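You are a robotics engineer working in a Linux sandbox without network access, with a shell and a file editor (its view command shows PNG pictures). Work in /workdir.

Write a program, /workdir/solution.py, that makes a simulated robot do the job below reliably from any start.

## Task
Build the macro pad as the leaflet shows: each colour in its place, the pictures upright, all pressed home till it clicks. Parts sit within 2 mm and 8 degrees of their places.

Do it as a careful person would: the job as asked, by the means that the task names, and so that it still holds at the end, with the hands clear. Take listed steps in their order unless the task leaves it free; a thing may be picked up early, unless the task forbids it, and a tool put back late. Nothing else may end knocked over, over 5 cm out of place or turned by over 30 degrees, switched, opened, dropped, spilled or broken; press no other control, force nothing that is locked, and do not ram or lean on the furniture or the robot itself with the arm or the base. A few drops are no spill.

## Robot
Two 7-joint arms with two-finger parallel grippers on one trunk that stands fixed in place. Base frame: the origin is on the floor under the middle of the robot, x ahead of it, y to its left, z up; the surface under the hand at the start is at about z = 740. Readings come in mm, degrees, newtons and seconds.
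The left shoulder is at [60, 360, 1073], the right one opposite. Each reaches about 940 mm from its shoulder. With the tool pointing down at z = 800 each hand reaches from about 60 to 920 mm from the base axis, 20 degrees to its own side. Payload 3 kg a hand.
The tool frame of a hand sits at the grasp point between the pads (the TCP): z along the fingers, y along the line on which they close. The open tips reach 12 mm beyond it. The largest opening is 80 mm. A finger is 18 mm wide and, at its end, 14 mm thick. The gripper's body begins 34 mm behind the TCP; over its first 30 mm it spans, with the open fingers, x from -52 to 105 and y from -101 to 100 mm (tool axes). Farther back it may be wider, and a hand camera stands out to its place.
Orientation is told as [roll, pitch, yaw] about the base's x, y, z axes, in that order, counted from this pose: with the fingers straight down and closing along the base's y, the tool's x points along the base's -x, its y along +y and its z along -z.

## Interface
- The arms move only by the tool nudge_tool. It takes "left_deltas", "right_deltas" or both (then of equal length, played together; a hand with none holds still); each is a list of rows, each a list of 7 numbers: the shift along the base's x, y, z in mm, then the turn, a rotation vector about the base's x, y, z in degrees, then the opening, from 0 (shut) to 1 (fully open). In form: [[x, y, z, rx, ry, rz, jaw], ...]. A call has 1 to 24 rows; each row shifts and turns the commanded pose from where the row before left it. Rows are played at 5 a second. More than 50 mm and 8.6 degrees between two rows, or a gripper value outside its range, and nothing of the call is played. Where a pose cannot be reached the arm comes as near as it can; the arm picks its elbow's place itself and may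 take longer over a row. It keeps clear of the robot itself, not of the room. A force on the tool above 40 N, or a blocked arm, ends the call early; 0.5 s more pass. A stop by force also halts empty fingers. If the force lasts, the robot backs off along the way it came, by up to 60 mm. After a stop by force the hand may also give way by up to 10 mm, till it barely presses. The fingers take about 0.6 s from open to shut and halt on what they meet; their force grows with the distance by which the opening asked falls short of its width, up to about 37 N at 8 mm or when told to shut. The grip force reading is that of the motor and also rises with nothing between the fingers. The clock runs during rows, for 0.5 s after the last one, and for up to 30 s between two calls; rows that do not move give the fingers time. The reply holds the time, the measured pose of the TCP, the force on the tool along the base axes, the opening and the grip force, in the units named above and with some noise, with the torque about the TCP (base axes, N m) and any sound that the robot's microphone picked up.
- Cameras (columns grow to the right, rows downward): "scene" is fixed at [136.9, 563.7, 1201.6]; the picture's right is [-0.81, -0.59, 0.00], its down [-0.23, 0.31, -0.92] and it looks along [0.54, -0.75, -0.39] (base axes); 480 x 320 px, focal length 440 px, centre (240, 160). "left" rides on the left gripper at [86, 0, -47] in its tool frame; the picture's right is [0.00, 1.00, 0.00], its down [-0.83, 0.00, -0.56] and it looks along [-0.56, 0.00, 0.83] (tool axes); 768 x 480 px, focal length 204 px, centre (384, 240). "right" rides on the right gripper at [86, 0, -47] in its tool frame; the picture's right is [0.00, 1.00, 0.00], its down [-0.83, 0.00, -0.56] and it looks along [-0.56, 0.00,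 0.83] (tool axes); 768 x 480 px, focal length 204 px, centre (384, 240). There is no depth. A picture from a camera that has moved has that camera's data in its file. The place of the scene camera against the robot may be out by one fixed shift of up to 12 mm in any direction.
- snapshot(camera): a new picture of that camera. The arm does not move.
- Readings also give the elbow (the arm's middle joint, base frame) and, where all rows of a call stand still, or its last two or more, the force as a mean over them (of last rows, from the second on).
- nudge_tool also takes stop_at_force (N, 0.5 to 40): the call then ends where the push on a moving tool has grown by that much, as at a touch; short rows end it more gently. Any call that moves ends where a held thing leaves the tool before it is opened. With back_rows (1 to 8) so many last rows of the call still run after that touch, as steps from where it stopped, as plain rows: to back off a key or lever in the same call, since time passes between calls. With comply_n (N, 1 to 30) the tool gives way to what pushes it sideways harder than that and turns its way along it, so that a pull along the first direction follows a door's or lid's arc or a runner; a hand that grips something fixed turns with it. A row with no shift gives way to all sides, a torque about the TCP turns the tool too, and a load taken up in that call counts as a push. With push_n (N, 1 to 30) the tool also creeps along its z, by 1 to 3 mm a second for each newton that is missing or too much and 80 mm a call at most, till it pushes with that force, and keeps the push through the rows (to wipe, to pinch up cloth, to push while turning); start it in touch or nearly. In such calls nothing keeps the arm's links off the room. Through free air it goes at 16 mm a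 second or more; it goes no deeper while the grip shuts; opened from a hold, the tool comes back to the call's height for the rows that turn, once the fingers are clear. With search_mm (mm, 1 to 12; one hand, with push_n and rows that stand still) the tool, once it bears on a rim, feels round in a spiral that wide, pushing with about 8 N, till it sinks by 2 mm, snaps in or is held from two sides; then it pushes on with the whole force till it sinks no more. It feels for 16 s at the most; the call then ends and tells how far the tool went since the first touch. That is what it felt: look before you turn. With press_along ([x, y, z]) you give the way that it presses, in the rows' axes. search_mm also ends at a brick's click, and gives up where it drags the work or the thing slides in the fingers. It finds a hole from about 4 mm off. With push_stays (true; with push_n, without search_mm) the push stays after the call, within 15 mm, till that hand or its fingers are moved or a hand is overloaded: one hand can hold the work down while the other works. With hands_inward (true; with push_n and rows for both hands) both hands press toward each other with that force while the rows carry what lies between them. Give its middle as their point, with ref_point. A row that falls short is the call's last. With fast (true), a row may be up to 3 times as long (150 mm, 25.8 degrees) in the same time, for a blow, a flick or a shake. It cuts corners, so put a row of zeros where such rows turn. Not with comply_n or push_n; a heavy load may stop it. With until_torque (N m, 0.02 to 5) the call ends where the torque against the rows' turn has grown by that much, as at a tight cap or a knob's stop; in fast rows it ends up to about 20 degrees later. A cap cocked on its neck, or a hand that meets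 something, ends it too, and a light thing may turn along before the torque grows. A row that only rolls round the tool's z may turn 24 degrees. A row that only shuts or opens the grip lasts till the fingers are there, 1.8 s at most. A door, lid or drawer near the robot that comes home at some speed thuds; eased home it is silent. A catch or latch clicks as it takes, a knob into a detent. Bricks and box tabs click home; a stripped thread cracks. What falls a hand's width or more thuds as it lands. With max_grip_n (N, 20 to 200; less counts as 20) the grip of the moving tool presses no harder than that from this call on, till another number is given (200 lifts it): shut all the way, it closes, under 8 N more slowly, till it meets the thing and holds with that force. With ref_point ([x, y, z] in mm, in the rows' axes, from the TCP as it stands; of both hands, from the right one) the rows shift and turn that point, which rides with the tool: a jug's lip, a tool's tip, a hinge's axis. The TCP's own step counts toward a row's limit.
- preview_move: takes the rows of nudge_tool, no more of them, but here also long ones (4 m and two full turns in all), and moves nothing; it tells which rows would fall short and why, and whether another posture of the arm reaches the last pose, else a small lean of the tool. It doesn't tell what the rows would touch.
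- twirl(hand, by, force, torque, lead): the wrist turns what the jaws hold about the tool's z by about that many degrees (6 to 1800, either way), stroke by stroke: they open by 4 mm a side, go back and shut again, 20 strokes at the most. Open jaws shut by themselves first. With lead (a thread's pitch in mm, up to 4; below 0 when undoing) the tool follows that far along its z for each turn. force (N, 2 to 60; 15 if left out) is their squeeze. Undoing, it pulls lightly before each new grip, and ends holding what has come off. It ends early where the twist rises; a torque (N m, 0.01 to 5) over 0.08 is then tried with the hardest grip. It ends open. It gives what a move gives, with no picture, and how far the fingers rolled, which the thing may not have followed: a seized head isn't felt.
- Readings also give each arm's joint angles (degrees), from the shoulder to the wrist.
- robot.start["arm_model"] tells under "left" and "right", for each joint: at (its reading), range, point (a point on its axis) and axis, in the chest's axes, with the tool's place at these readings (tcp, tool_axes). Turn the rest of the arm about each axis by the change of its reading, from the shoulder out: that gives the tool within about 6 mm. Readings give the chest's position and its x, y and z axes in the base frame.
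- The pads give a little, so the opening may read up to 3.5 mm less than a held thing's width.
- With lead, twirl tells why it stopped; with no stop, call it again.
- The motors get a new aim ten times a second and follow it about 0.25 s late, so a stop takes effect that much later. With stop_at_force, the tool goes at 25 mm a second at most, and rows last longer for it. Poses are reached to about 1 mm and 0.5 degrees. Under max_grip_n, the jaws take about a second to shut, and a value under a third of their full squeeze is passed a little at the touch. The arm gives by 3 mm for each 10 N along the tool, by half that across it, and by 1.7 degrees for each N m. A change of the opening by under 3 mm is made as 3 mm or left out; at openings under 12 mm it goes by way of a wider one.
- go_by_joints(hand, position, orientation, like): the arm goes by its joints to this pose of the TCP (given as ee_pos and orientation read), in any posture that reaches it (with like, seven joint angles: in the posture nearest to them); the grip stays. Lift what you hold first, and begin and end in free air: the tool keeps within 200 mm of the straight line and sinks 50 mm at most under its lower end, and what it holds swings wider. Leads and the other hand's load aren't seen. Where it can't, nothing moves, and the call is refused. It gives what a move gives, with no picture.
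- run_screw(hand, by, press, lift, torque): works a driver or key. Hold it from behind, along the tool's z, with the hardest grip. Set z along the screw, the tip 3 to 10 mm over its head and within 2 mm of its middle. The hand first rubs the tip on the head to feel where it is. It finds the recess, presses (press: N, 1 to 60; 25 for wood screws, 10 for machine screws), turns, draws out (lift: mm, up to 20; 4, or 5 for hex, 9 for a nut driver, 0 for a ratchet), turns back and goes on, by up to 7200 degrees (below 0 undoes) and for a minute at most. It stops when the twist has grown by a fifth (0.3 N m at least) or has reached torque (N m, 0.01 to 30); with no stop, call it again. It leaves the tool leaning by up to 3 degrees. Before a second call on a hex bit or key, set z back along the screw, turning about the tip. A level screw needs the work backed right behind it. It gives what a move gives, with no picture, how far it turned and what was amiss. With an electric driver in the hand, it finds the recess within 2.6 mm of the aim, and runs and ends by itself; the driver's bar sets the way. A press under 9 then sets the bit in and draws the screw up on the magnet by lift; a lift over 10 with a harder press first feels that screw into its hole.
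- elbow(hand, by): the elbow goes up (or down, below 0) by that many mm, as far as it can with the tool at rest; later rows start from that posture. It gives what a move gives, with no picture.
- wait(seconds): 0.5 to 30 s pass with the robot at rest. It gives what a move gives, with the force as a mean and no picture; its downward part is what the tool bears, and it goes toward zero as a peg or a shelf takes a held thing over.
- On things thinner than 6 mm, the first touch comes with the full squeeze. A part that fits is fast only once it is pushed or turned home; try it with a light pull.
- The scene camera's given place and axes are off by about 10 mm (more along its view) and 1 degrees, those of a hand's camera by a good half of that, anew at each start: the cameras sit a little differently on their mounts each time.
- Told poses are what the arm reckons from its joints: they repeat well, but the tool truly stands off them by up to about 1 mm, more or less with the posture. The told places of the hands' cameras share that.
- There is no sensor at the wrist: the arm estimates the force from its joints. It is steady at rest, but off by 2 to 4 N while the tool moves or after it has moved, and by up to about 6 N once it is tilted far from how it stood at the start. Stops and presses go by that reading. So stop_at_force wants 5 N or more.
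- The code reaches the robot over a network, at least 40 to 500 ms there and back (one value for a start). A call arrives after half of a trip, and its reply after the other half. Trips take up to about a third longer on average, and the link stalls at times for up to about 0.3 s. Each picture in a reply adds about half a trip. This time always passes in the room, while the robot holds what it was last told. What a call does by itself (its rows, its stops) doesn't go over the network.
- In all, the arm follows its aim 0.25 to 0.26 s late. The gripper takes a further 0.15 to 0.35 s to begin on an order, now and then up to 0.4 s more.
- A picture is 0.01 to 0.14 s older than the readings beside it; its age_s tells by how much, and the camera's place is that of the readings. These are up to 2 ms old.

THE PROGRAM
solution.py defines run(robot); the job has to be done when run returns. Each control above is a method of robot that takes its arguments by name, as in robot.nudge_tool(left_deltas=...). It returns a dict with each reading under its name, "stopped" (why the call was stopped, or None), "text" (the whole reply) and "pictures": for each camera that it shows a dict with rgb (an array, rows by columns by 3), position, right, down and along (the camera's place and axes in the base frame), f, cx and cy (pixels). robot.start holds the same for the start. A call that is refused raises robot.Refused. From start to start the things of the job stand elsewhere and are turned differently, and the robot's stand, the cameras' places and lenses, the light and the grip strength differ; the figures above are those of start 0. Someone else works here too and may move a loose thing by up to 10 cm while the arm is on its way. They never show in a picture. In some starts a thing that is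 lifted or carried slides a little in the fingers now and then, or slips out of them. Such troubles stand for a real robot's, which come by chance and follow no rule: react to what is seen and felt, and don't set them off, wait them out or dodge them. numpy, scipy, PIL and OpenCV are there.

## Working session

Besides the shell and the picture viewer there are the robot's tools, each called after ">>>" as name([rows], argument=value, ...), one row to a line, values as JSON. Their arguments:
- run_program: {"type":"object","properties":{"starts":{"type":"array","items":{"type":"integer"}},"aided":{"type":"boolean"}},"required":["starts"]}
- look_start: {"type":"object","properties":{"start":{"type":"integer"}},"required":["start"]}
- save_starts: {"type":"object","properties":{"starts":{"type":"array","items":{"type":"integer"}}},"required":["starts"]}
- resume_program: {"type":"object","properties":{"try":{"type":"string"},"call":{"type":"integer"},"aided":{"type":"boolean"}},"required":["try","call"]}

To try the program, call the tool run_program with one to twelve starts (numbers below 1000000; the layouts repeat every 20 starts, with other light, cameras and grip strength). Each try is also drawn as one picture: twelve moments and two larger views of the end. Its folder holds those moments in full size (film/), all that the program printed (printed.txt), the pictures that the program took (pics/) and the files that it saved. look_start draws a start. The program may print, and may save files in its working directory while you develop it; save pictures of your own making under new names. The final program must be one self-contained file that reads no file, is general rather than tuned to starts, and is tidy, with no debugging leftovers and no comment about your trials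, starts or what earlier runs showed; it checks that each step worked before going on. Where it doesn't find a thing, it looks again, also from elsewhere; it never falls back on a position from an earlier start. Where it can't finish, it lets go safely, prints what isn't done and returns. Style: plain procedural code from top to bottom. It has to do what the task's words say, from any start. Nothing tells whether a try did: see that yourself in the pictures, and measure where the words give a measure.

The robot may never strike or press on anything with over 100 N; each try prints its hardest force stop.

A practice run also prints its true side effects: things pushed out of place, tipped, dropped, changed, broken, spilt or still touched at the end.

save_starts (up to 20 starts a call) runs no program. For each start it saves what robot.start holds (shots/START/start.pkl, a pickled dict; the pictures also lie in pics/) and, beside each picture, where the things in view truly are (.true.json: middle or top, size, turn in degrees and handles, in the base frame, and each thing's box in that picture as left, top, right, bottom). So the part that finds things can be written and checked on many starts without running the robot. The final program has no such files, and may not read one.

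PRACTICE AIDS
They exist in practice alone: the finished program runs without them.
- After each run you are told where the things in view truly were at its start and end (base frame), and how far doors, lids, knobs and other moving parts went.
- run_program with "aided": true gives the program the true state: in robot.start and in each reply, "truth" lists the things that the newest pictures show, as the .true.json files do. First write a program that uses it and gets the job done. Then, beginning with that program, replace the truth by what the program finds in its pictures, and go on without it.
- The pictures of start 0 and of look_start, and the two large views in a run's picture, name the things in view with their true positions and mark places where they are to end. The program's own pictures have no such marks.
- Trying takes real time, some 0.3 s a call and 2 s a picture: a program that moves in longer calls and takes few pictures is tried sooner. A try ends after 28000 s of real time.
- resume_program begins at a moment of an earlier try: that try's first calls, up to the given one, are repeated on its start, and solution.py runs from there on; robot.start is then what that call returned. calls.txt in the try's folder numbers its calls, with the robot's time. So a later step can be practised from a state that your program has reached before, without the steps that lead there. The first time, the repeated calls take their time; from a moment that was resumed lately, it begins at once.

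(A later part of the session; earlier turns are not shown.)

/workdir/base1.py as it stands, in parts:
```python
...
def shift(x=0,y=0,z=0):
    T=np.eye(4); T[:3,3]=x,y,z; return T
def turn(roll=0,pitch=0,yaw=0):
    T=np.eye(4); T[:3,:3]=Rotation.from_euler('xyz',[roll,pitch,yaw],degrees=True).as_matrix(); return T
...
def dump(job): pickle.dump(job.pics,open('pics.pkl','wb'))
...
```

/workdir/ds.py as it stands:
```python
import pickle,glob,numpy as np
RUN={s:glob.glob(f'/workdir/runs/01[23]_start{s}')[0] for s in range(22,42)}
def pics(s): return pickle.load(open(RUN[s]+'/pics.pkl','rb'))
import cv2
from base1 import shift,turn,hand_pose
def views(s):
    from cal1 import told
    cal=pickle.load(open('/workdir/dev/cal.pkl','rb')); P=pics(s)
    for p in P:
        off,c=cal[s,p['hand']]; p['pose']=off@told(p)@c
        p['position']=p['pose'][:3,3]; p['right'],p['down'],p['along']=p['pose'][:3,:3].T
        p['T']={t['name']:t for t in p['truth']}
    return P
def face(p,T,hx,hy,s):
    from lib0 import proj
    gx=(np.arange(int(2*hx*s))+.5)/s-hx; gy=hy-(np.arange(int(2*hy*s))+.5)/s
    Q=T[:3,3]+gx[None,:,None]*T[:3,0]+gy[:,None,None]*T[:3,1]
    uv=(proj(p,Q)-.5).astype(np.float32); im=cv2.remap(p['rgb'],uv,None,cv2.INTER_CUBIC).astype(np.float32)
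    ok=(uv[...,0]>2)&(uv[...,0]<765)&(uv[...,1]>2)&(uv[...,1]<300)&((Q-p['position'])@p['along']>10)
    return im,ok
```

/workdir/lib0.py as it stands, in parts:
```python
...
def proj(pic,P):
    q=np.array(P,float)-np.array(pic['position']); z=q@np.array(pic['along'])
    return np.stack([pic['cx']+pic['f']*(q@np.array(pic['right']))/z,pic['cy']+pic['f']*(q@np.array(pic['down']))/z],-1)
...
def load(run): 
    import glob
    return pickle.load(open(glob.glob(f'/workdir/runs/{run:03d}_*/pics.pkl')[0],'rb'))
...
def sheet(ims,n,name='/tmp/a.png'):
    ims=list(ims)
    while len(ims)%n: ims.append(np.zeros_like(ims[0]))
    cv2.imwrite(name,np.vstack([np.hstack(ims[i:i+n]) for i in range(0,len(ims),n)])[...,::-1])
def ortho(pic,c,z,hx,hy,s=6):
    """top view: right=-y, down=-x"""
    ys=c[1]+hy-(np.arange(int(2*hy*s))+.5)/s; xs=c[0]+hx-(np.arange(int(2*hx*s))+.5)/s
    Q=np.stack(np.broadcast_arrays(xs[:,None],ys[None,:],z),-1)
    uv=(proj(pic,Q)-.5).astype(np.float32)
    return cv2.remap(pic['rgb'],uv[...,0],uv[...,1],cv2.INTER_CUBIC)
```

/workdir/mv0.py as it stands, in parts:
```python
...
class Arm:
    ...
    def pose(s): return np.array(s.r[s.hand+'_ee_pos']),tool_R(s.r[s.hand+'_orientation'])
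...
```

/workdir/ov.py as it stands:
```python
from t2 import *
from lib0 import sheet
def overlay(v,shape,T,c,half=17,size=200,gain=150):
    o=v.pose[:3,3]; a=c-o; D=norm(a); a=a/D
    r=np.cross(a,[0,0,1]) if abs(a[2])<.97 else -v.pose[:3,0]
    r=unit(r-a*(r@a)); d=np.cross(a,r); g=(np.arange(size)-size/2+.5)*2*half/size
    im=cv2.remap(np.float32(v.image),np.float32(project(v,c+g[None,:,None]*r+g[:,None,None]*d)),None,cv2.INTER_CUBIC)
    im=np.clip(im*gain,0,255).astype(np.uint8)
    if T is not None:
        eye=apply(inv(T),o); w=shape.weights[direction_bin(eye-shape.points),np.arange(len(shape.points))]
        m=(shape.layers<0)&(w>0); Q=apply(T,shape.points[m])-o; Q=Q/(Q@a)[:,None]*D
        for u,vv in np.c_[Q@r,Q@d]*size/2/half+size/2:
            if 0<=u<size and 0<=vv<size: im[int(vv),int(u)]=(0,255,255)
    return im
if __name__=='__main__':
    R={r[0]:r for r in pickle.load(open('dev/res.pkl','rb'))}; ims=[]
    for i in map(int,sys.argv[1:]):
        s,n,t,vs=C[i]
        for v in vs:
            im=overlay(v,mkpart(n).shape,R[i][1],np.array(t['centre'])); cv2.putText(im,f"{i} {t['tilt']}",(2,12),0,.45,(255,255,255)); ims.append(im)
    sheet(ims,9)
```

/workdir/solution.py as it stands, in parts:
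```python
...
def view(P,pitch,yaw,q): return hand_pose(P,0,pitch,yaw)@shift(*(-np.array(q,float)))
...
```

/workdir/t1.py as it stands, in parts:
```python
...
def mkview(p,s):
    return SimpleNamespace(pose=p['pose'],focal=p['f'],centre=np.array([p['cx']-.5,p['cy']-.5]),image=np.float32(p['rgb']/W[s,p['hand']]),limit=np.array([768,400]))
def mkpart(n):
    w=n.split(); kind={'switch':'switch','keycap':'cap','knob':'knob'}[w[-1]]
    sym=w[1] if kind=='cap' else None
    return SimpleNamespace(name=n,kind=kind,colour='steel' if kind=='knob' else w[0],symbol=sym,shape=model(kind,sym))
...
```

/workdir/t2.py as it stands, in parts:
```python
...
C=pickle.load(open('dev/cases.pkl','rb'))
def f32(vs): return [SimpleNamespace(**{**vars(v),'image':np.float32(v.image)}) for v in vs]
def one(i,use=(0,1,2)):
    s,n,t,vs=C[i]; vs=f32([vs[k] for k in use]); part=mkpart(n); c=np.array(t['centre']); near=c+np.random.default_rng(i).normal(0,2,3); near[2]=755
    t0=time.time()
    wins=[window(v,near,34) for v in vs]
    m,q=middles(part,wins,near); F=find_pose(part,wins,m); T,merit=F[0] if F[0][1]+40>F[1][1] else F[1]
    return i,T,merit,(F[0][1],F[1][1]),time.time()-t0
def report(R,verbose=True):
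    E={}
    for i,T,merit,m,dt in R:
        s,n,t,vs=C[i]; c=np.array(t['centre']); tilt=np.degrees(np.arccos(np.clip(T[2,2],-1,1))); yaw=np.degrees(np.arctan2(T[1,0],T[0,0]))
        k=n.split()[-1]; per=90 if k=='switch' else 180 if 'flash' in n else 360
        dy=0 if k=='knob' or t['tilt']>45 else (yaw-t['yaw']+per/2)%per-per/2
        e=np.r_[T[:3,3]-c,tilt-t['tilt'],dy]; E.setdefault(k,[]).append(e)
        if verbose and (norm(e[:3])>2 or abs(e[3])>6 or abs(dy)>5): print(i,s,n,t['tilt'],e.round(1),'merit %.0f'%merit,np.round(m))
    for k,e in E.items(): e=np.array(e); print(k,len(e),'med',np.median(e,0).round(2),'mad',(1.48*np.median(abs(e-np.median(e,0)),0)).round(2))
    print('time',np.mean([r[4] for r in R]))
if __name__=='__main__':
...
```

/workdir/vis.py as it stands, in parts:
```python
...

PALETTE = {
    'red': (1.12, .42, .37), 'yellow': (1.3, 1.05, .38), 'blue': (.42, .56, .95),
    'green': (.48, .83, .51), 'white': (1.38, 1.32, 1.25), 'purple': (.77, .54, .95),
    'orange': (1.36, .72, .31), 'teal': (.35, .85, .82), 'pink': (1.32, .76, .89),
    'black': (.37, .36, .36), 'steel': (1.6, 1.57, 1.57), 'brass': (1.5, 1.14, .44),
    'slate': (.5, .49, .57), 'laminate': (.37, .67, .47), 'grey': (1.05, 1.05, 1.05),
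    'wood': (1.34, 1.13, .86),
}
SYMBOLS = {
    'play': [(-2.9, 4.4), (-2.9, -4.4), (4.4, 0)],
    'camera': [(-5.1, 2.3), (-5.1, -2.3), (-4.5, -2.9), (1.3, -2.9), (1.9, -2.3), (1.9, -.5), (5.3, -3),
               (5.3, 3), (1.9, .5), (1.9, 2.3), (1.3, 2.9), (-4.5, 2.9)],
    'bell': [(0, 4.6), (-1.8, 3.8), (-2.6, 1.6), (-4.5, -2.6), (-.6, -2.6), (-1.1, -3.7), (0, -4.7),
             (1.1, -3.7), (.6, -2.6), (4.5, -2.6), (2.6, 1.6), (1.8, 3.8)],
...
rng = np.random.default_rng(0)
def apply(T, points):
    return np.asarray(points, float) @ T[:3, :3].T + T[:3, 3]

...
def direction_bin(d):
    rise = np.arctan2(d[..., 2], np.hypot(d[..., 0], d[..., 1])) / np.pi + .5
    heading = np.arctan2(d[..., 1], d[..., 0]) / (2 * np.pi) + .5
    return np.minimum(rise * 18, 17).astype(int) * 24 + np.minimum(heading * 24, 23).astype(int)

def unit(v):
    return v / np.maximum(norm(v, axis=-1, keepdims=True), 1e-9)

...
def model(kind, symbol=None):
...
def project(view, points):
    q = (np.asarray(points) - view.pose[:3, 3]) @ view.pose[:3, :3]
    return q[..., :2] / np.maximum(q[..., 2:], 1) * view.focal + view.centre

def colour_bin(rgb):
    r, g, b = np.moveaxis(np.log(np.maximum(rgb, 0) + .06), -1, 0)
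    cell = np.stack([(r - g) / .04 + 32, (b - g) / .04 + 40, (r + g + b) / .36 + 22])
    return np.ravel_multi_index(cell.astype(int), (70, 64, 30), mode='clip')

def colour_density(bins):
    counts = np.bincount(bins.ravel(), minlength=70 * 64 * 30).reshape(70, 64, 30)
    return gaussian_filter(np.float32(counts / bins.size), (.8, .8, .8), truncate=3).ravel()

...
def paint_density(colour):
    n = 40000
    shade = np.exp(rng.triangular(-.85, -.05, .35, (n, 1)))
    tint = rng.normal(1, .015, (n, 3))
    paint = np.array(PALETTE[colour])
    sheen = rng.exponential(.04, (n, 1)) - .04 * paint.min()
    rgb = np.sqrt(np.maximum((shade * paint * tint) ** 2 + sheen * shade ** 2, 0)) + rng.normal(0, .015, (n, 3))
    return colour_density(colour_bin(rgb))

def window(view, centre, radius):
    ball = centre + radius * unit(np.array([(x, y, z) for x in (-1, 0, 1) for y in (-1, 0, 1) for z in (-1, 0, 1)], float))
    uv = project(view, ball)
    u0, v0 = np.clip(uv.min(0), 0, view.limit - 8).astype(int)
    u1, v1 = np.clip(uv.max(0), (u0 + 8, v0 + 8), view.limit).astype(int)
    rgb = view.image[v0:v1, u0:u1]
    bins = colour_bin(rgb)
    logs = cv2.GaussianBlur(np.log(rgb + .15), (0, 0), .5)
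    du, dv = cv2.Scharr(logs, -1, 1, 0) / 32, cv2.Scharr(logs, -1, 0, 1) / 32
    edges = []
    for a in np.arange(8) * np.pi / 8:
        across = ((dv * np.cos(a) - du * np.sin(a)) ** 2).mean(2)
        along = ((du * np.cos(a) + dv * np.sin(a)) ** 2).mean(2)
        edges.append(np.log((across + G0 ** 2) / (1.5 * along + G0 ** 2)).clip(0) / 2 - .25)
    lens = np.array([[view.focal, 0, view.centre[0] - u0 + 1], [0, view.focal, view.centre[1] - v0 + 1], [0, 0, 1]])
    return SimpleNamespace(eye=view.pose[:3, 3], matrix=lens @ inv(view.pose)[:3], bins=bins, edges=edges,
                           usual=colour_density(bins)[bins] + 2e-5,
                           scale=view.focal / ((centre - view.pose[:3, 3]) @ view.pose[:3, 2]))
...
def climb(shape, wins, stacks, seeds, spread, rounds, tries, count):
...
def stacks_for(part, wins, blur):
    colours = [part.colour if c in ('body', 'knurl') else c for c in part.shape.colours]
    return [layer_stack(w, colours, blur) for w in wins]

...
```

```bash
cd /workdir && python3 - <<'E'
from t2 import *
for f in('dev/res2.pkl','dev/res.pkl'):
    R=pickle.load(open(f,'rb'))
    for k in('switch','keycap','knob'):
        rest=[r for r in R if C[r[0]][1].endswith(k) and C[r[0]][2]['tilt'] in RESTING[{'keycap':'cap'}.get(k,k)]]
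        lean=[r for r in R if C[r[0]][1].endswith(k) and not any(r is q for q in rest)]
        print(k,'rest',np.sort([r[3][1]-r[3][0] for r in rest])[-6:].round(),'lean',[(C[r[0]][2]['tilt'],round(r[3][1]-r[3][0])) for r in lean])
    M={}
    for r in R: M.setdefault(C[r[0]][1],[]).append(r[2])
    print({k:(int(min(v)),int(np.median(v))) for k,v in M.items()})
E
```

```text
switch rest [18. 19. 19. 19. 21. 23.] lean [(1, 8), (1, 7)]
keycap rest [14. 14. 18. 19. 28. 32.] lean [(40, 194), (19, 202), (32, 294), (36, 219), (40, 200), (37, 258), (30, 192), (43, 218), (24, 241), (21, 191), (29, 193), (27, 201), (27, 215)]
knob rest [33. 35. 40. 57. 69. 83.] lean []
{'yellow switch': (180, 391), 'pink heart keycap': (511, 644), 'white switch': (478, 671), 'orange play keycap': (321, 503), 'red switch': (276, 440), 'purple switch': (331, 474), 'blue switch': (215, 471), 'black flash keycap': (181, 705), 'white bell keycap': (541, 684), 'green switch': (256, 445), 'red microphone keycap': (80, 411), 'teal camera keycap': (374, 608), 'volume knob': (404, 529)}
switch rest [16. 17. 18. 19. 22. 22.] lean [(1, 7), (1, 7)]
keycap rest [10. 12. 12. 18. 18. 27.] lean [(40, 154), (19, 165), (32, 254), (36, 206), (40, 178), (37, 269), (30, 215), (43, 160), (24, 194), (21, 147), (29, 172), (27, 190), (27, 189)]
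knob rest [35. 42. 43. 47. 54. 66.] lean []
{'yellow switch': (179, 329), 'pink heart keycap': (400, 529), 'white switch': (382, 570), 'orange play keycap': (248, 412), 'red switch': (259, 399), 'purple switch': (264, 395), 'blue switch': (249, 438), 'black flash keycap': (353, 555), 'white bell keycap': (464, 559), 'green switch': (241, 383), 'red microphone keycap': (24, 359), 'teal camera keycap': (315, 503), 'volume knob': (368, 502)}
```

```bash
cd /workdir && python3 - <<'E'
from ov import *
R={r[0]:r for r in pickle.load(open('dev/res.pkl','rb'))}
import matplotlib
E
python3 - <<'E'
import sys; sys.path.insert(0,'/workdir')
import os; os.chdir('/workdir')
from ov import *
R={r[0]:r for r in pickle.load(open('dev/res.pkl','rb'))}
PX={}
for i,(s,n,t,vs) in enumerate(C):
    part=mkpart(n); T=R[i][1]; sh=part.shape
    if 'knob' in n: continue
    for v in vs:
        eye=apply(inv(T),v.pose[:3,3]); w=sh.weights[direction_bin(eye-sh.points),np.arange(1600)]
        m=(sh.layers==8+sh.colours.index('body'))&(w>.3*w[::2].max())
        uv=np.float32(project(v,apply(T,sh.points[m])))[None]
        c=cv2.remap(np.float32(v.image),uv,None,cv2.INTER_NEAREST)[0]
        PX.setdefault(n,{}).setdefault(s,[]).append(c)
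pickle.dump(PX,open('dev/px.pkl','wb'))
ims=[]
for n in sorted(PX):
    c=np.concatenate([np.concatenate(v) for v in PX[n].values()]); b=colour_bin(c)
    d=colour_density(b).reshape(70,64,30); m=paint_density(mkpart(n).colour).reshape(70,64,30)
    for ax in(2,1):
        a=np.stack([np.sqrt(x.sum(ax)/x.sum(ax).max()) for x in(d,m,m)],-1)
        im=cv2.resize((a*255).astype(np.uint8),None,fx=3,fy=3,interpolation=0); cv2.putText(im,n[:12],(2,12),0,.4,(255,255,255)); ims.append(im)
sheet([np.hstack(ims[i:i+2]) for i in range(0,len(ims),2)],4)
E
```

```text
Traceback (most recent call last):
  File "<stdin>", line 3, in <module>
ModuleNotFoundError: No module named 'matplotlib'
```

View /tmp/a.png

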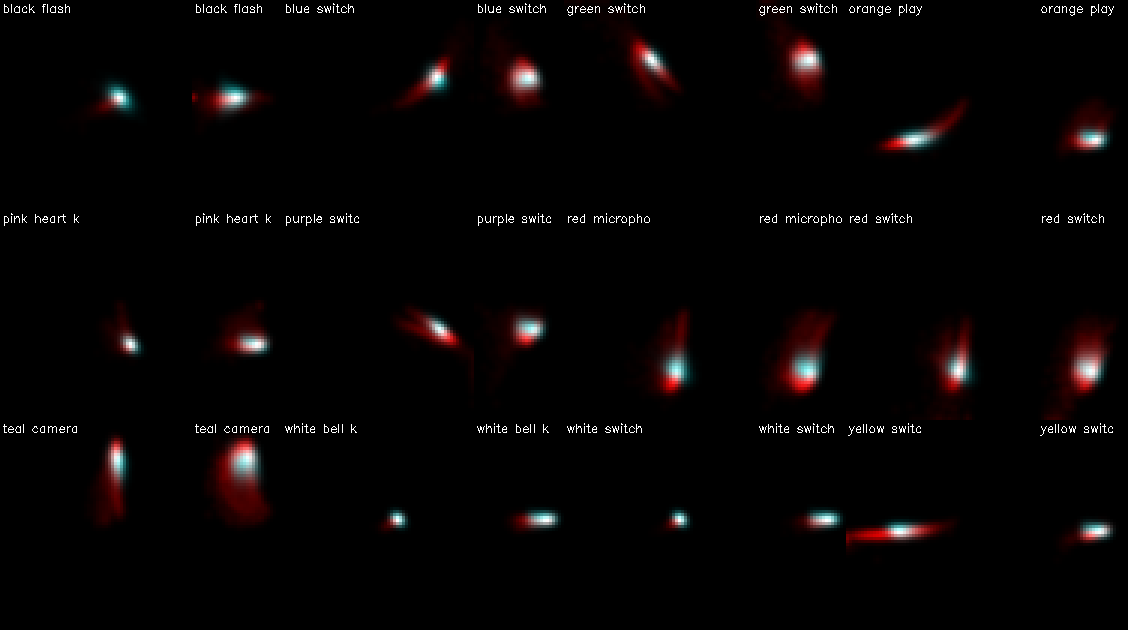

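```bash
cd /workdir && cat > t8.py <<'E'
from t1 import *
from scipy.optimize import minimize
PX=pickle.load(open('dev/px.pkl','rb'))
B={}
for n in PX:
    c=np.concatenate([np.concatenate(v) for v in PX[n].values()]); B.setdefault(n.split()[0],[]).append(colour_bin(c))
B={k:np.concatenate(v) for k,v in B.items()}
def dens(paint,x):
    r=np.random.default_rng(0); n=20000
    paint=np.log(paint); grey=paint.mean()
    side=r.exponential(1,(n,1))
    logs=grey+(paint-grey)*r.normal(1,abs(x[0]),(n,1))+r.normal(0,abs(x[1]),(n,1))+side*np.array([-x[2]+x[3],-x[2],-x[2]-x[4]])
    return colour_density(colour_bin(np.exp(logs)+r.normal(0,abs(x[5]),(n,3))))
def cost(k,paint,x): return -np.log(dens(paint,x)[B[k]]+3e-6).mean()
x=np.array([.15,.15,.15,.02,.04,.012]); P={k:np.array(PALETTE[k]) for k in B}
print({k:round(-np.log(paint_density(k)[B[k]]+3e-6).mean(),2) for k in B})
for it in range(2):
    for k in B: P[k]=minimize(lambda p:cost(k,np.abs(p),x),P[k],method='Nelder-Mead',options=dict(maxfev=90)).x
    x=minimize(lambda x:sum(cost(k,P[k],x) for k in B),x,method='Nelder-Mead',options=dict(maxfev=150,initial_simplex=np.vstack([x,x*(1+.4*np.eye(6))]))).x
    print(x.round(3),{k:(tuple(P[k].round(2).tolist()),round(float(cost(k,P[k],x)),2)) for k in B})
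E
time python3 t8.py
```

```text
{'yellow': np.float32(8.84), 'pink': np.float32(6.54), 'white': np.float32(5.62), 'orange': np.float32(8.48), 'red': np.float32(8.73), 'purple': np.float32(7.71), 'blue': np.float32(7.61), 'black': np.float32(7.3), 'green': np.float32(8.1), 'teal': np.float32(8.07)}
[0.208 0.269 0.224 0.027 0.05  0.01 ] {'yellow': ((1.26, 1.01, 0.34), 7.35), 'pink': ((1.12, 0.67, 0.8), 6.24), 'white': ((1.15, 1.1, 1.05), 4.84), 'orange': ((1.26, 0.66, 0.28), 8.19), 'red': ((1.02, 0.39, 0.34), 7.52), 'purple': ((0.69, 0.47, 0.86), 6.71), 'blue': ((0.37, 0.51, 0.87), 6.93), 'black': ((0.32, 0.31, 0.31), 6.42), 'green': ((0.43, 0.77, 0.47), 7.15), 'teal': ((0.31, 0.75, 0.73), 7.29)}
[0.208 0.269 0.224 0.027 0.05  0.01 ] {'yellow': ((1.26, 1.01, 0.34), 7.35), 'pink': ((1.12, 0.68, 0.8), 6.24), 'white': ((1.16, 1.11, 1.06), 4.83), 'orange': ((1.25, 0.67, 0.29), 8.14), 'red': ((1.03, 0.4, 0.36), 7.51), 'purple': ((0.69, 0.47, 0.86), 6.7), 'blue': ((0.37, 0.52, 0.87), 6.92), 'black': ((0.33, 0.33, 0.33), 6.41), 'green': ((0.45, 0.8, 0.49), 7.14), 'teal': ((0.32, 0.75, 0.73), 7.28)}
real	0m29.778s
user	0m24.595s
sys	0m3.200s
```

```bash
cd /workdir && python3 - <<'E'
s=open('vis.py').read()
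i=s.index('PALETTE = {'); j=s.index('SYMBOLS')
s=s[:i]+'''PALETTE = {
    'red': (1.03, .4, .36), 'yellow': (1.26, 1.01, .34), 'blue': (.37, .52, .87),
    'green': (.45, .8, .49), 'white': (1.25, 1.2, 1.14), 'purple': (.69, .47, .86),
    'orange': (1.25, .67, .29), 'teal': (.32, .75, .73), 'pink': (1.12, .68, .8),
    'black': (.33, .33, .33), 'steel': (1.55, 1.52, 1.54), 'brass': (1.4, 1.07, .42),
    'slate': (.5, .49, .57), 'laminate': (.37, .67, .47), 'grey': (1.05, 1.05, 1.05),
    'wood': (1.34, 1.13, .86),
}
'''+s[j:]
i=s.index('    n = 40000'); j=s.index('def window')
s=s[:i]+'''    n, paint = 60000, np.log(PALETTE[colour])
    logs = paint + (paint - paint.mean()) * rng.normal(0, .2, (n, 1)) + rng.normal(0, .25, (n, 1))
    logs -= rng.exponential(1, (n, 1)) * (.19, .22, .27)
    return colour_density(colour_bin(np.exp(logs) + rng.normal(0, .01, (n, 3))))

'''+s[j:]
open('vis.py','w').write(s)
s=open('t2.py').read().replace('F[0][1]+40','F[0][1]+90').replace("    print('time'","""    M={}
    for r in R: M.setdefault(C[r[0]][1],[]).append(r[2])
    print({k[:9]:(int(min(v)),int(np.median(v))) for k,v in M.items()}); print('free-rest',np.sort([r[3][1]-r[3][0] for r in R])[-20:].round())
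    print('time'""")
open('t2.py','w').write(s)
E
python3 t2.py 01
```

```text
models 3.012011766433716
switch 119 med [-0.03  0.25 -0.6   0.   -0.04] mad [0.36 0.46 0.48 0.   0.38]
keycap 120 med [-0.01  0.17  0.15  0.   -0.14] mad [0.39 0.51 0.44 0.   0.53]
knob 20 med [-0.07  0.17  0.02  0.    0.  ] mad [0.51 0.6  0.32 0.   0.  ]
{'yellow sw': (327, 509), 'pink hear': (528, 643), 'white swi': (579, 687), 'orange pl': (420, 523), 'red switc': (386, 533), 'purple sw': (458, 551), 'blue swit': (348, 539), 'black fla': (198, 783), 'white bel': (587, 693), 'green swi': (379, 559), 'red micro': (517, 723), 'teal came': (555, 715), 'volume kn': (378, 530)}
free-rest [ 31.  32.  33.  33.  34.  55.  67. 154. 170. 180. 196. 201. 202. 205.
 207. 212. 221. 223. 267. 292.]
time 0.8932117394038609
```

```bash
cd /workdir && python3 - <<'E'
from t1 import *
from lib0 import sheet
F=pickle.load(open('dev/faces.pkl','rb')); print({k:(type(v),getattr(v,'shape',None)) for k,v in F.items()})
k=[k for k in F if 'flash' in k][0]; f=np.float32(F[k]); 
if f.ndim==4: f=f.mean(0)
f=f/f.max()*255
g=f.mean(2); big=lambda a:cv2.resize(a,(600,600),interpolation=cv2.INTER_CUBIC)
n=g.shape[0]
im=big(f).clip(0,255).astype(np.uint8)
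pts=np.int32((np.array(SYMBOLS['flash'])*(12,-12)+n/2)*600/n); cv2.polylines(im,[pts],True,(255,0,0))
d=np.stack([big(g),big(g[::-1,::-1].copy()),big(g[::-1,::-1].copy())],-1).clip(0,255).astype(np.uint8)
sheet([im,d],2)
E
```

```text
{'pink heart keycap': (<class 'numpy.ndarray'>, (288, 288, 3)), 'orange play keycap': (<class 'numpy.ndarray'>, (288, 288, 3)), 'black flash keycap': (<class 'numpy.ndarray'>, (288, 288, 3)), 'white bell keycap': (<class 'numpy.ndarray'>, (288, 288, 3)), 'red microphone keycap': (<class 'numpy.ndarray'>, (288, 288, 3)), 'teal camera keycap': (<class 'numpy.ndarray'>, (288, 288, 3))}
```

View /tmp/a.png

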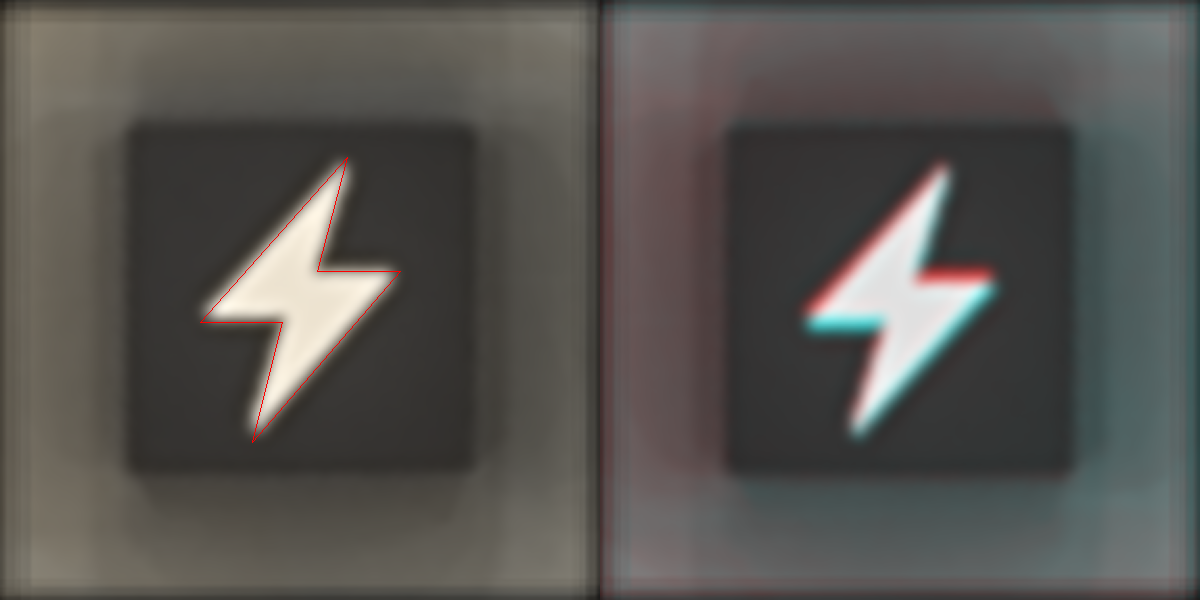

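```bash
cd /workdir && cat > t9.py <<'E'
from t2 import *
from scipy.optimize import least_squares
R={r[0]:r for r in pickle.load(open('dev/res.pkl','rb'))}
S=8;H=7.5
g=(np.arange(int(2*H*S))+.5)/S-H; X,Y=np.meshgrid(g,g)
def render(poly,blur):
    big=np.zeros((len(g)*8,)*2,np.uint8); cv2.fillPoly(big,[np.int32(np.round(((np.array(poly)+H)*S*8-.5)*16))],255,cv2.LINE_AA,4)
    return cv2.GaussianBlur(cv2.resize(np.float32(big)/255,None,fx=1/8,fy=1/8,interpolation=cv2.INTER_AREA),(0,0),blur*S)
def face(v,T):
    return cv2.remap(np.float32(v.image).mean(2),np.float32(project(v,apply(T,np.stack([X,Y,X*0+5.5],-1)))),None,cv2.INTER_CUBIC)
MASK=np.uint8((abs(X)<5.6)&(abs(Y)<6.4))
def ecc(t,im):
    c,W=cv2.findTransformECC(im,t,np.eye(2,3,dtype=np.float32),cv2.MOTION_AFFINE,(3,40,1e-6),MASK,1); return c,W
D=[]
for i,(s,n,t,vs) in enumerate(C):
    if 'flash' not in n or t['tilt']>45: continue
    T=R[i][1]; yaw=np.degrees(np.arctan2(T[1,0],T[0,0]))
    if abs((yaw-t['yaw']+180)%360-180)>90: T=T@turn(yaw=180); print('flipped',i)
    D.append((i,T,[face(v,T) for v in vs]))
if __name__=='__main__':
  poly=np.array(SYMBOLS['flash'],float)
  for it in range(2):
    t=render(poly,.25); A=[]
    for i,T,ims in D:
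        for im in ims:
            c,W=ecc(t,im); a=cv2.warpAffine(im,W,im.shape,flags=cv2.INTER_CUBIC); A.append((a-a[MASK>0].mean())/a[MASK>0].std())
    M=np.mean(A,0)
    r=least_squares(lambda x:(render(x[:12].reshape(6,2),x[12])*x[13]+x[14]-M)[MASK>0],np.r_[poly.ravel(),.25,2.5,-.5],diff_step=None,jac=lambda x:np.stack([((render((x+.04*e)[:12].reshape(6,2),(x+.04*e)[12])*(x+.04*e)[13]+(x+.04*e)[14])-(render(x[:12].reshape(6,2),x[12])*x[13]+x[14]))[MASK>0]/.04 for e in np.eye(15)],1))
    poly=r.x[:12].reshape(6,2); print(poly.round(2).tolist(),r.x[12:].round(2))
  t=render(poly,.22); SYMBOLS['flash']=poly.tolist(); model.cache_clear()
  for i,T,ims in D:
    s,n,tt,vs=C[i]; part=mkpart(n); wins=[window(v,T[:3,3],30) for v in f32(vs)]; st=stacks_for(part,wins,0)
    m=[climb(part.shape,wins,st,(T@turn(yaw=a))[None],np.array([.2,.2,.2,1,1,1]),14,48,1600)[1][0] for a in(0,180)]
    print(i,tt['tilt'],[round(1e4*(ecc(t,im)[0]-ecc(t,im[::-1,::-1].copy())[0]),1) for im in ims],round(ecc(t,ims[0])[0],3),'fit',round(m[0]-m[1],1))
E
python3 t9.py
```

```text
flipped 17
flipped 93
flipped 165
flipped 234Traceback (most recent call last):
  File "/workdir/t9.py", line 26, in <module>
    c,W=ecc(t,im); a=cv2.warpAffine(im,W,im.shape,flags=cv2.INTER_CUBIC); A.append((a-a[MASK>0].mean())/a[MASK>0].std())
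        ~~~^^^^^^
  File "/workdir/t9.py", line 13, in ecc
    c,W=cv2.findTransformECC(im,t,np.eye(2,3,dtype=np.float32),cv2.MOTION_AFFINE,(3,40,1e-6),MASK,1); return c,W
        ~~~~~~~~~~~~~~~~~~~~^^^^^^^^^^^^^^^^^^^^^^^^^^^^^^^^^^^^^^^^^^^^^^^^^^^^^^^^^^^^^^^^^^^^^^^^
cv2.error: OpenCV(4.12.0) /io/opencv/modules/video/src/ecc.cpp:574: error: (-7:Iterations do not converge) NaN encountered. in function 'findTransformECC'
```

```bash
cd /workdir && python3 - <<'E'
s=open('t9.py').read()
s=s.replace("D.append((i,T,[face(v,T) for v in vs]))","D.append((i,T,[f for f in [face(v,T) for v in vs] if f.min()>0.01 or f[MASK>0].std()>.1]))")
open('t9.py','w').write(s)
E
python3 t9.py
```

```text
flipped 17
flipped 93
flipped 165
flipped 234
[[1.91, 5.67], [-4.05, -0.94], [-0.65, -0.84], [-1.92, -5.72], [4.0, 1.19], [0.68, 1.1]] [ 0.28  2.84 -0.52]
[[1.9, 5.66], [-4.05, -0.95], [-0.65, -0.84], [-1.91, -5.69], [4.01, 1.2], [0.68, 1.1]] [ 0.28  2.85 -0.52]
7 0 [30.3, 44.5, 43.3] 0.995 fit 29.0
17 0 [23.9, 18.7, 50.8] 0.984 fit 2.9
34 0 [34.4, 6.0, -19.1] 0.995 fit 6.4
43 0 [8.2, 7.5, -26.3] 0.983 fit 15.6
63 0 [27.2, 44.7, 51.5] 0.994 fit -0.1
64 0 [29.9, 34.0, -39.5] 0.989 fit -2.4
82 0 [21.9] 0.993 fit -2.1
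93 40 [-18.6, -25.5, 16.2] 0.974 fit -16.4
107 0 [35.2, 37.5, 13.4] 0.993 fit 6.0
123 0 [23.7, 26.3, 20.7] 0.991 fit 7.3
138 0 [7.5, 15.0, 37.3] 0.992 fit 2.8
145 0 [17.7, 22.6, -3.5] 0.99 fit 1.8
165 0 [42.1, 34.9, 12.4] 0.986 fit -2.2
168 0 [30.7, 34.8, 39.4] 0.995 fit -6.6
192 0 [29.5, 27.4, 66.5] 0.99 fit 1.9
199 0 [11.8, 20.3, 25.0] 0.989 fit 16.1
214 21 [21.9, 53.2, -47.1] 0.99 fit 3.0
232 29 [86.1, 195.8, -28.9] 0.962 fit 12.7
234 0 [40.6, 38.8, 36.4] 0.993 fit 1.4
258 0 [32.8, 41.3, 34.0] 0.991 fit 23.7
```

```bash
cd /workdir && cat > t10.py <<'E'
from t2 import *
R={r[0]:r for r in pickle.load(open('dev/res.pkl','rb'))}
SYMBOLS['flash']=[(1.9, 5.68), (-4.03, -.9), (-.66, -.87), (-1.9, -5.68), (4.03, 1.17), (.66, 1.13)]
def uprightness(view,T,blur=.3,lin=1):
    x,y=np.meshgrid(np.arange(-56,57)/8,np.arange(-56,57)/8)
    outline=np.float32(SYMBOLS['flash'])
    depth=np.reshape([cv2.pointPolygonTest(outline,p,True) for p in zip(x.flat,y.flat)],x.shape)
    ink=gaussian_filter(np.clip(depth*8+.5,0,1),blur*8)
    even,odd=(ink+ink[::-1,::-1])/2,(ink-ink[::-1,::-1])/2
    dy,dx=np.gradient(even,1/8); near=(depth>-1.2)|(depth[::-1,::-1]>-1.2)
    plane=np.stack([x[near],y[near],np.ones(near.sum())],1)
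    terms=np.c_[even[near],odd[near],dx[near,None]*plane,dy[near,None]*plane,plane,np.transpose([d[near] for d in np.gradient(dx)+np.gradient(dy)[:1]]),(even*(1-even))[near]]
    grey=np.float32(view.image).mean(2)**lin; warp=np.diag([1,1,5.5])
    for _ in range(8):
        uv=np.float32(project(view,apply(T,plane@warp.T)))
        f=cv2.remap(grey,uv[None],None,cv2.INTER_CUBIC)[0]
        fit,res=np.linalg.lstsq(terms,f,rcond=None)[:2]
        warp[:2]-=fit[2:8].reshape(2,3)/(fit[0]+1e-6)
    return fit[1]/(fit[0]+1e-6),np.sqrt(res[0]/len(f))/(fit[0]+1e-6)
for lin in(1,2.2):
  O=[]
  for i,(s,n,t,vs) in enumerate(C):
    if 'flash' not in n or t['tilt']>45: continue
    T=R[i][1]; yaw=np.degrees(np.arctan2(T[1,0],T[0,0]))
    if abs((yaw-t['yaw']+180)%360-180)>90: T=T@turn(yaw=180)
    o=np.array([uprightness(v,T,lin=lin) for v in vs]); O.append(o[:,0])
    if lin==1: print(i,t['tilt'],o[:,0].round(2),o[:,1].round(3))
  O=np.array(O); print(np.median(O,0),1.48*np.median(abs(O-np.median(O,0)),0))
E
python3 t10.py
```

```text
7 0 [ 1.57  0.62 -0.07] [0.04  0.038 0.07 ]
17 0 [ 2.1   0.76 -0.12] [0.06  0.064 0.074]
34 0 [0.79 1.16 0.82] [0.027 0.037 0.049]
43 0 [1.03 0.35 1.11] [0.037 0.025 0.071]
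63 0 [1.26 0.87 1.05] [0.03  0.04  0.062]
64 0 [0.74 2.04 0.14] [0.039 0.038 0.048]
82 0 [0.   0.26 0.89] [ 0.    -0.593  0.042]
93 40 [ 1.2   1.34 -0.46] [0.056 0.049 1.058]
107 0 [2.15 0.58 0.62] [0.046 0.045 0.073]
123 0 [2.   0.88 1.32] [0.05  0.039 0.073]
138 0 [0.86 1.08 1.36] [0.042 0.047 0.057]
145 0 [1.27 1.56 0.73] [0.047 0.051 0.063]
165 0 [2.03 2.39 0.37] [0.068 0.066 0.076]
168 0 [1.84 1.53 1.17] [0.035 0.049 0.045]
192 0 [1.95 0.23 0.63] [0.055 0.045 0.079]
199 0 [1.29 0.3  0.95] [0.042 0.034 0.052]
214 21 [ 1.02  1.08 -0.19] [0.04  0.053 0.06 ]
232 29 [1.41 0.96 7.13] [0.064 0.055 1.499]
234 0 [2.28 1.69 0.71] [0.043 0.053 0.062]
258 0 [2.07 1.47 1.06] [0.052 0.044 0.063]
[1.35317089 1.02102818 0.77466079] [0.78205583 0.65599678 0.54119266]
[1.38663773 1.38269216 0.78896351] [0.59074617 0.8148142  0.77067214]
```

```bash
cd /workdir && python3 - <<'E'
from ds import *
from lib0 import *
P=views(23); ims=[]
for n in('macro pad base','circuit board','switch plate'):
    V=[p for p in P if p['tag']==n][-3:]; t=V[0]['T'][n]; print(t)
    z={'m':760,'c':763.6,'s':763}[n[0]]
    for p in V[:2]: ims.append(np.clip(ortho(p,t['centre'],z,52,95,4)*1.3,0,255).astype(np.uint8))
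sheet(ims,2)
E
```

```text
{'name': 'macro pad base', 'centre': [680.0, 20.0, 760.0], 'size': [152.0, 70.0, 25.0], 'yaw': -90.0, 'tilt': 0, 'foot_top_z': [748.0, 773.0]}
{'name': 'circuit board', 'centre': [653.0, 215.0, 775.0], 'size': [140.0, 58.0, 26.0], 'yaw': -90.0, 'tilt': 0, 'foot_top_z': [762.0, 788.0]}
{'name': 'switch plate', 'centre': [751.0, 215.0, 761.0], 'size': [140.0, 58.0, 5.0], 'yaw': -90.0, 'tilt': 0, 'foot_top_z': [759.0, 763.0]}
```

View /tmp/a.png

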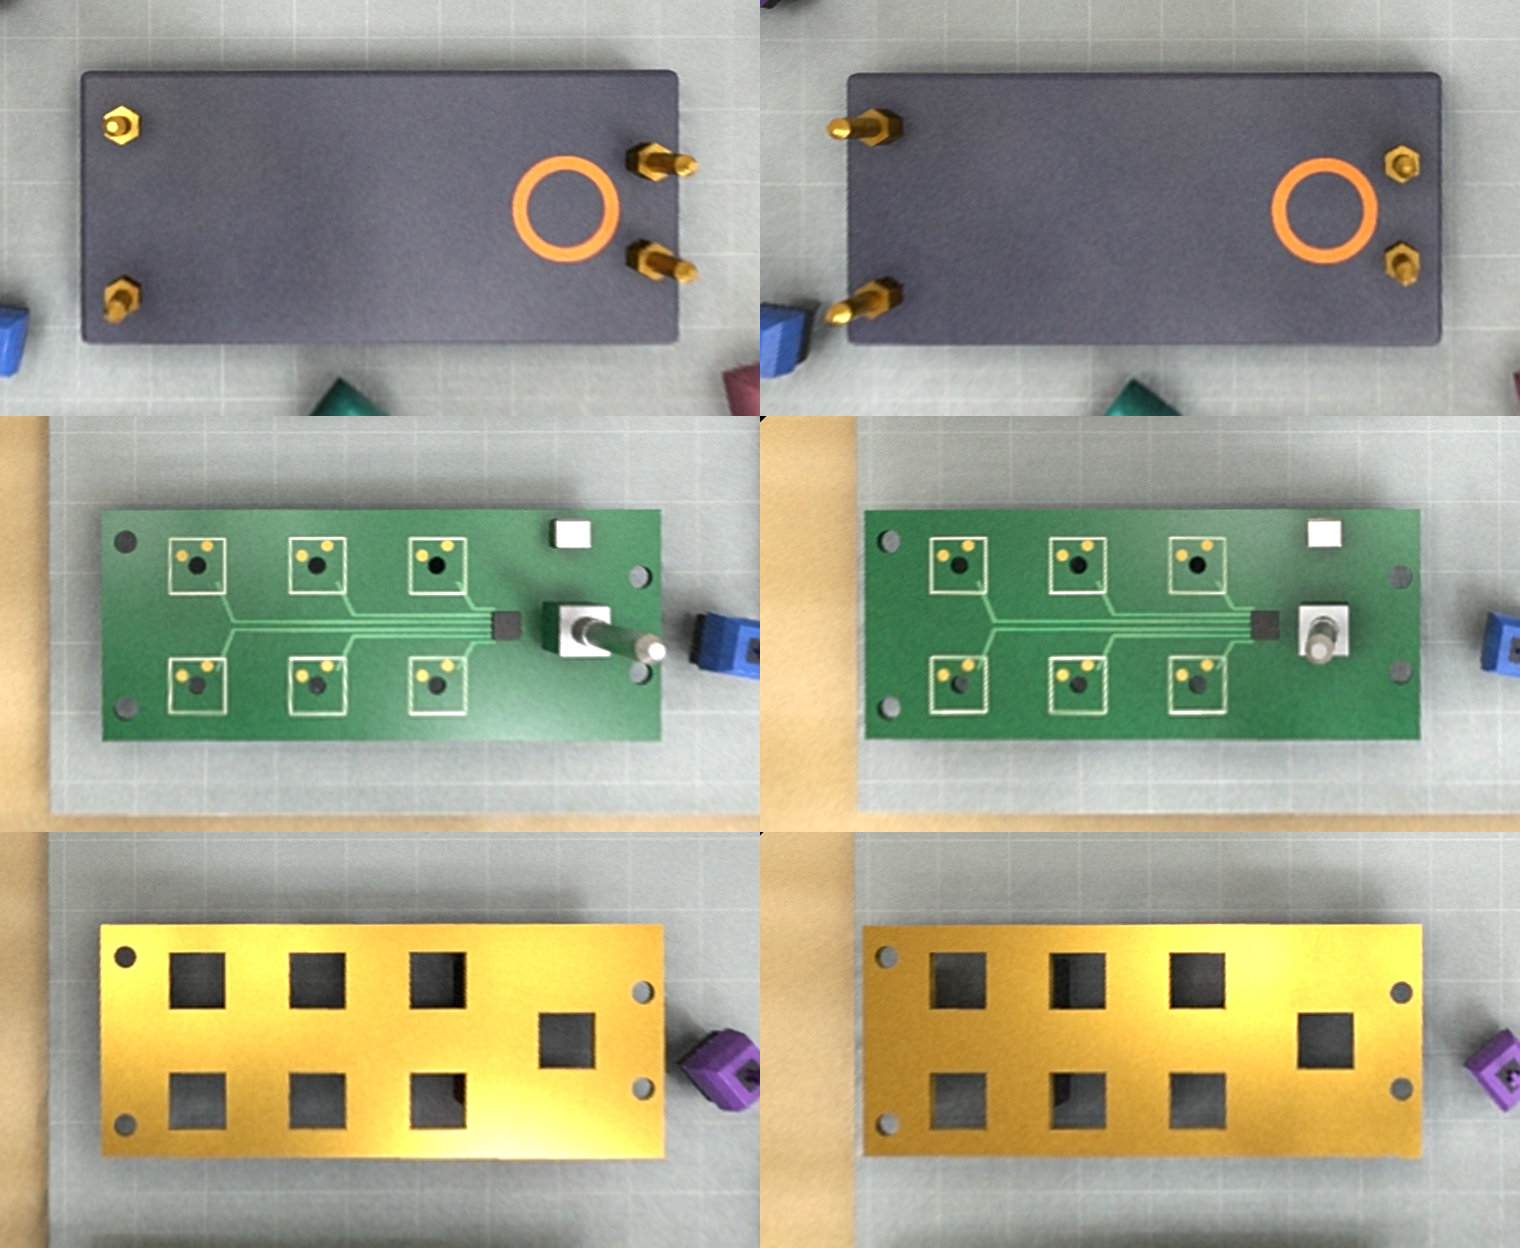

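```bash
cd /workdir && cat > t11.py <<'E'
from t1 import *
from lib0 import sheet
def survey_views(s,tag='survey'):
    P=views(s); return [mkview(p,s) for p in P if p['tag']==tag],P
def top_view(view,frame,half,step=1.):
    x,y=np.meshgrid(np.arange(-half[0],half[0]+step/2,step),np.arange(-half[1],half[1]+step/2,step))
    points=apply(frame,np.stack([x,y,0*x],-1)); uv=np.float32(project(view,points))
    steep=unit(view.pose[:3,3]-points)[...,2]
    seen=((uv>1)&(uv<(766,290))).all(-1)
    return cv2.remap(view.image,uv,None,cv2.INTER_LINEAR),np.float32(steep**8*seen)
def mosaic(views,frame,half,step=1.):
    L=[top_view(v,frame,half,step) for v in views]
    return (sum(i*w[...,None] for i,w in L)+1e-9)/(sum(w for i,w in L)[...,None]+1e-9)
if __name__=='__main__':
  ims=[]
  for s in(22,29,31,36):
    V,P=survey_views(s); b=P[0]['T']['macro pad base']['centre']
    ims.append(np.clip(mosaic(V,shift(b[0]+25,b[1],748)@turn(yaw=-90),(390,270))[::-1]*140,0,255).astype(np.uint8))
  sheet(ims,2)
E
python3 t11.py; ls runs/008_start0 runs/008_start0/film runs/007_start0/pics | head -60
```

```text
runs/007_start0/pics:
000_left.json
000_left.png
000_right.json
000_right.png
000_scene.json
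000_scene.png
009_left.json
009_left.png
016_left.json
016_left.png
024_left.json
024_left.png
029_left.json
029_left.png
035_left.json
035_left.png
045_left.json
045_left.png
052_left.json
052_left.png
061_left.json
061_left.png
066_left.json
066_left.png
072_left.json
072_left.png

runs/008_start0:
calls.txt
film
film.png
pics
pics.pkl
printed.txt
solution.py

runs/008_start0/film:
00_0s.png
01_17s.png
02_35s.png
03_52s.png
04_68s.png
05_84s.png
06_107s.png
07_128s.png
08_150s.png
09_179s.png
10_211s.png
11_241s.png
```

View /tmp/a.png

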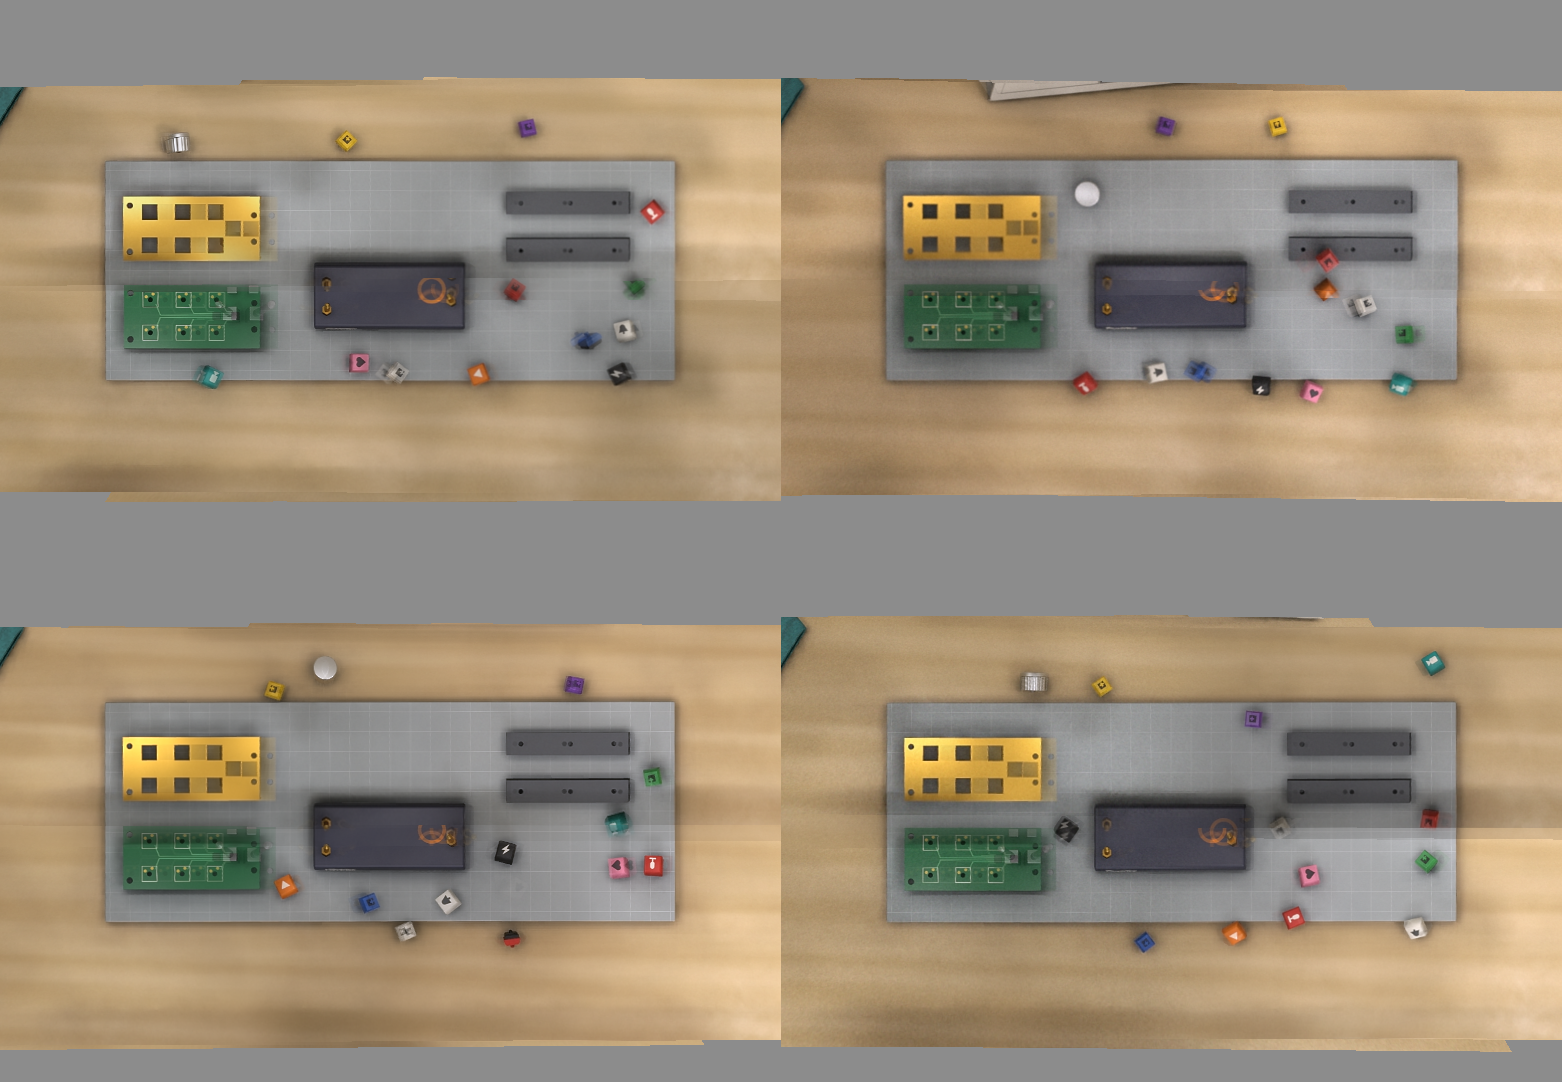

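```bash
cd /workdir && python3 - <<'E'
from lib0 import *
P=load(8); best=[]
for i,p in enumerate(P):
    uv=proj(p,[650,165,755]); d=np.linalg.norm(np.array(p['position'])-[650,165,755])
    if 30<uv[0]<740 and 30<uv[1]<400 and (np.array([650,165,755])-p['position'])@np.array(p['along'])>0: best.append((d,i))
best.sort(); print(best[:8])
ims=[np.clip(ortho(P[i],[652,165],759,95,95,4)*1.3,0,255).astype(np.uint8) for d,i in best[:2]]
sheet(ims,2)
E
```

```text
[(np.float64(190.8906231327249), 1), (np.float64(200.57370216456593), 2), (np.float64(201.00549743725918), 3), (np.float64(248.67506911630684), 7), (np.float64(250.05631365754394), 6)]
```

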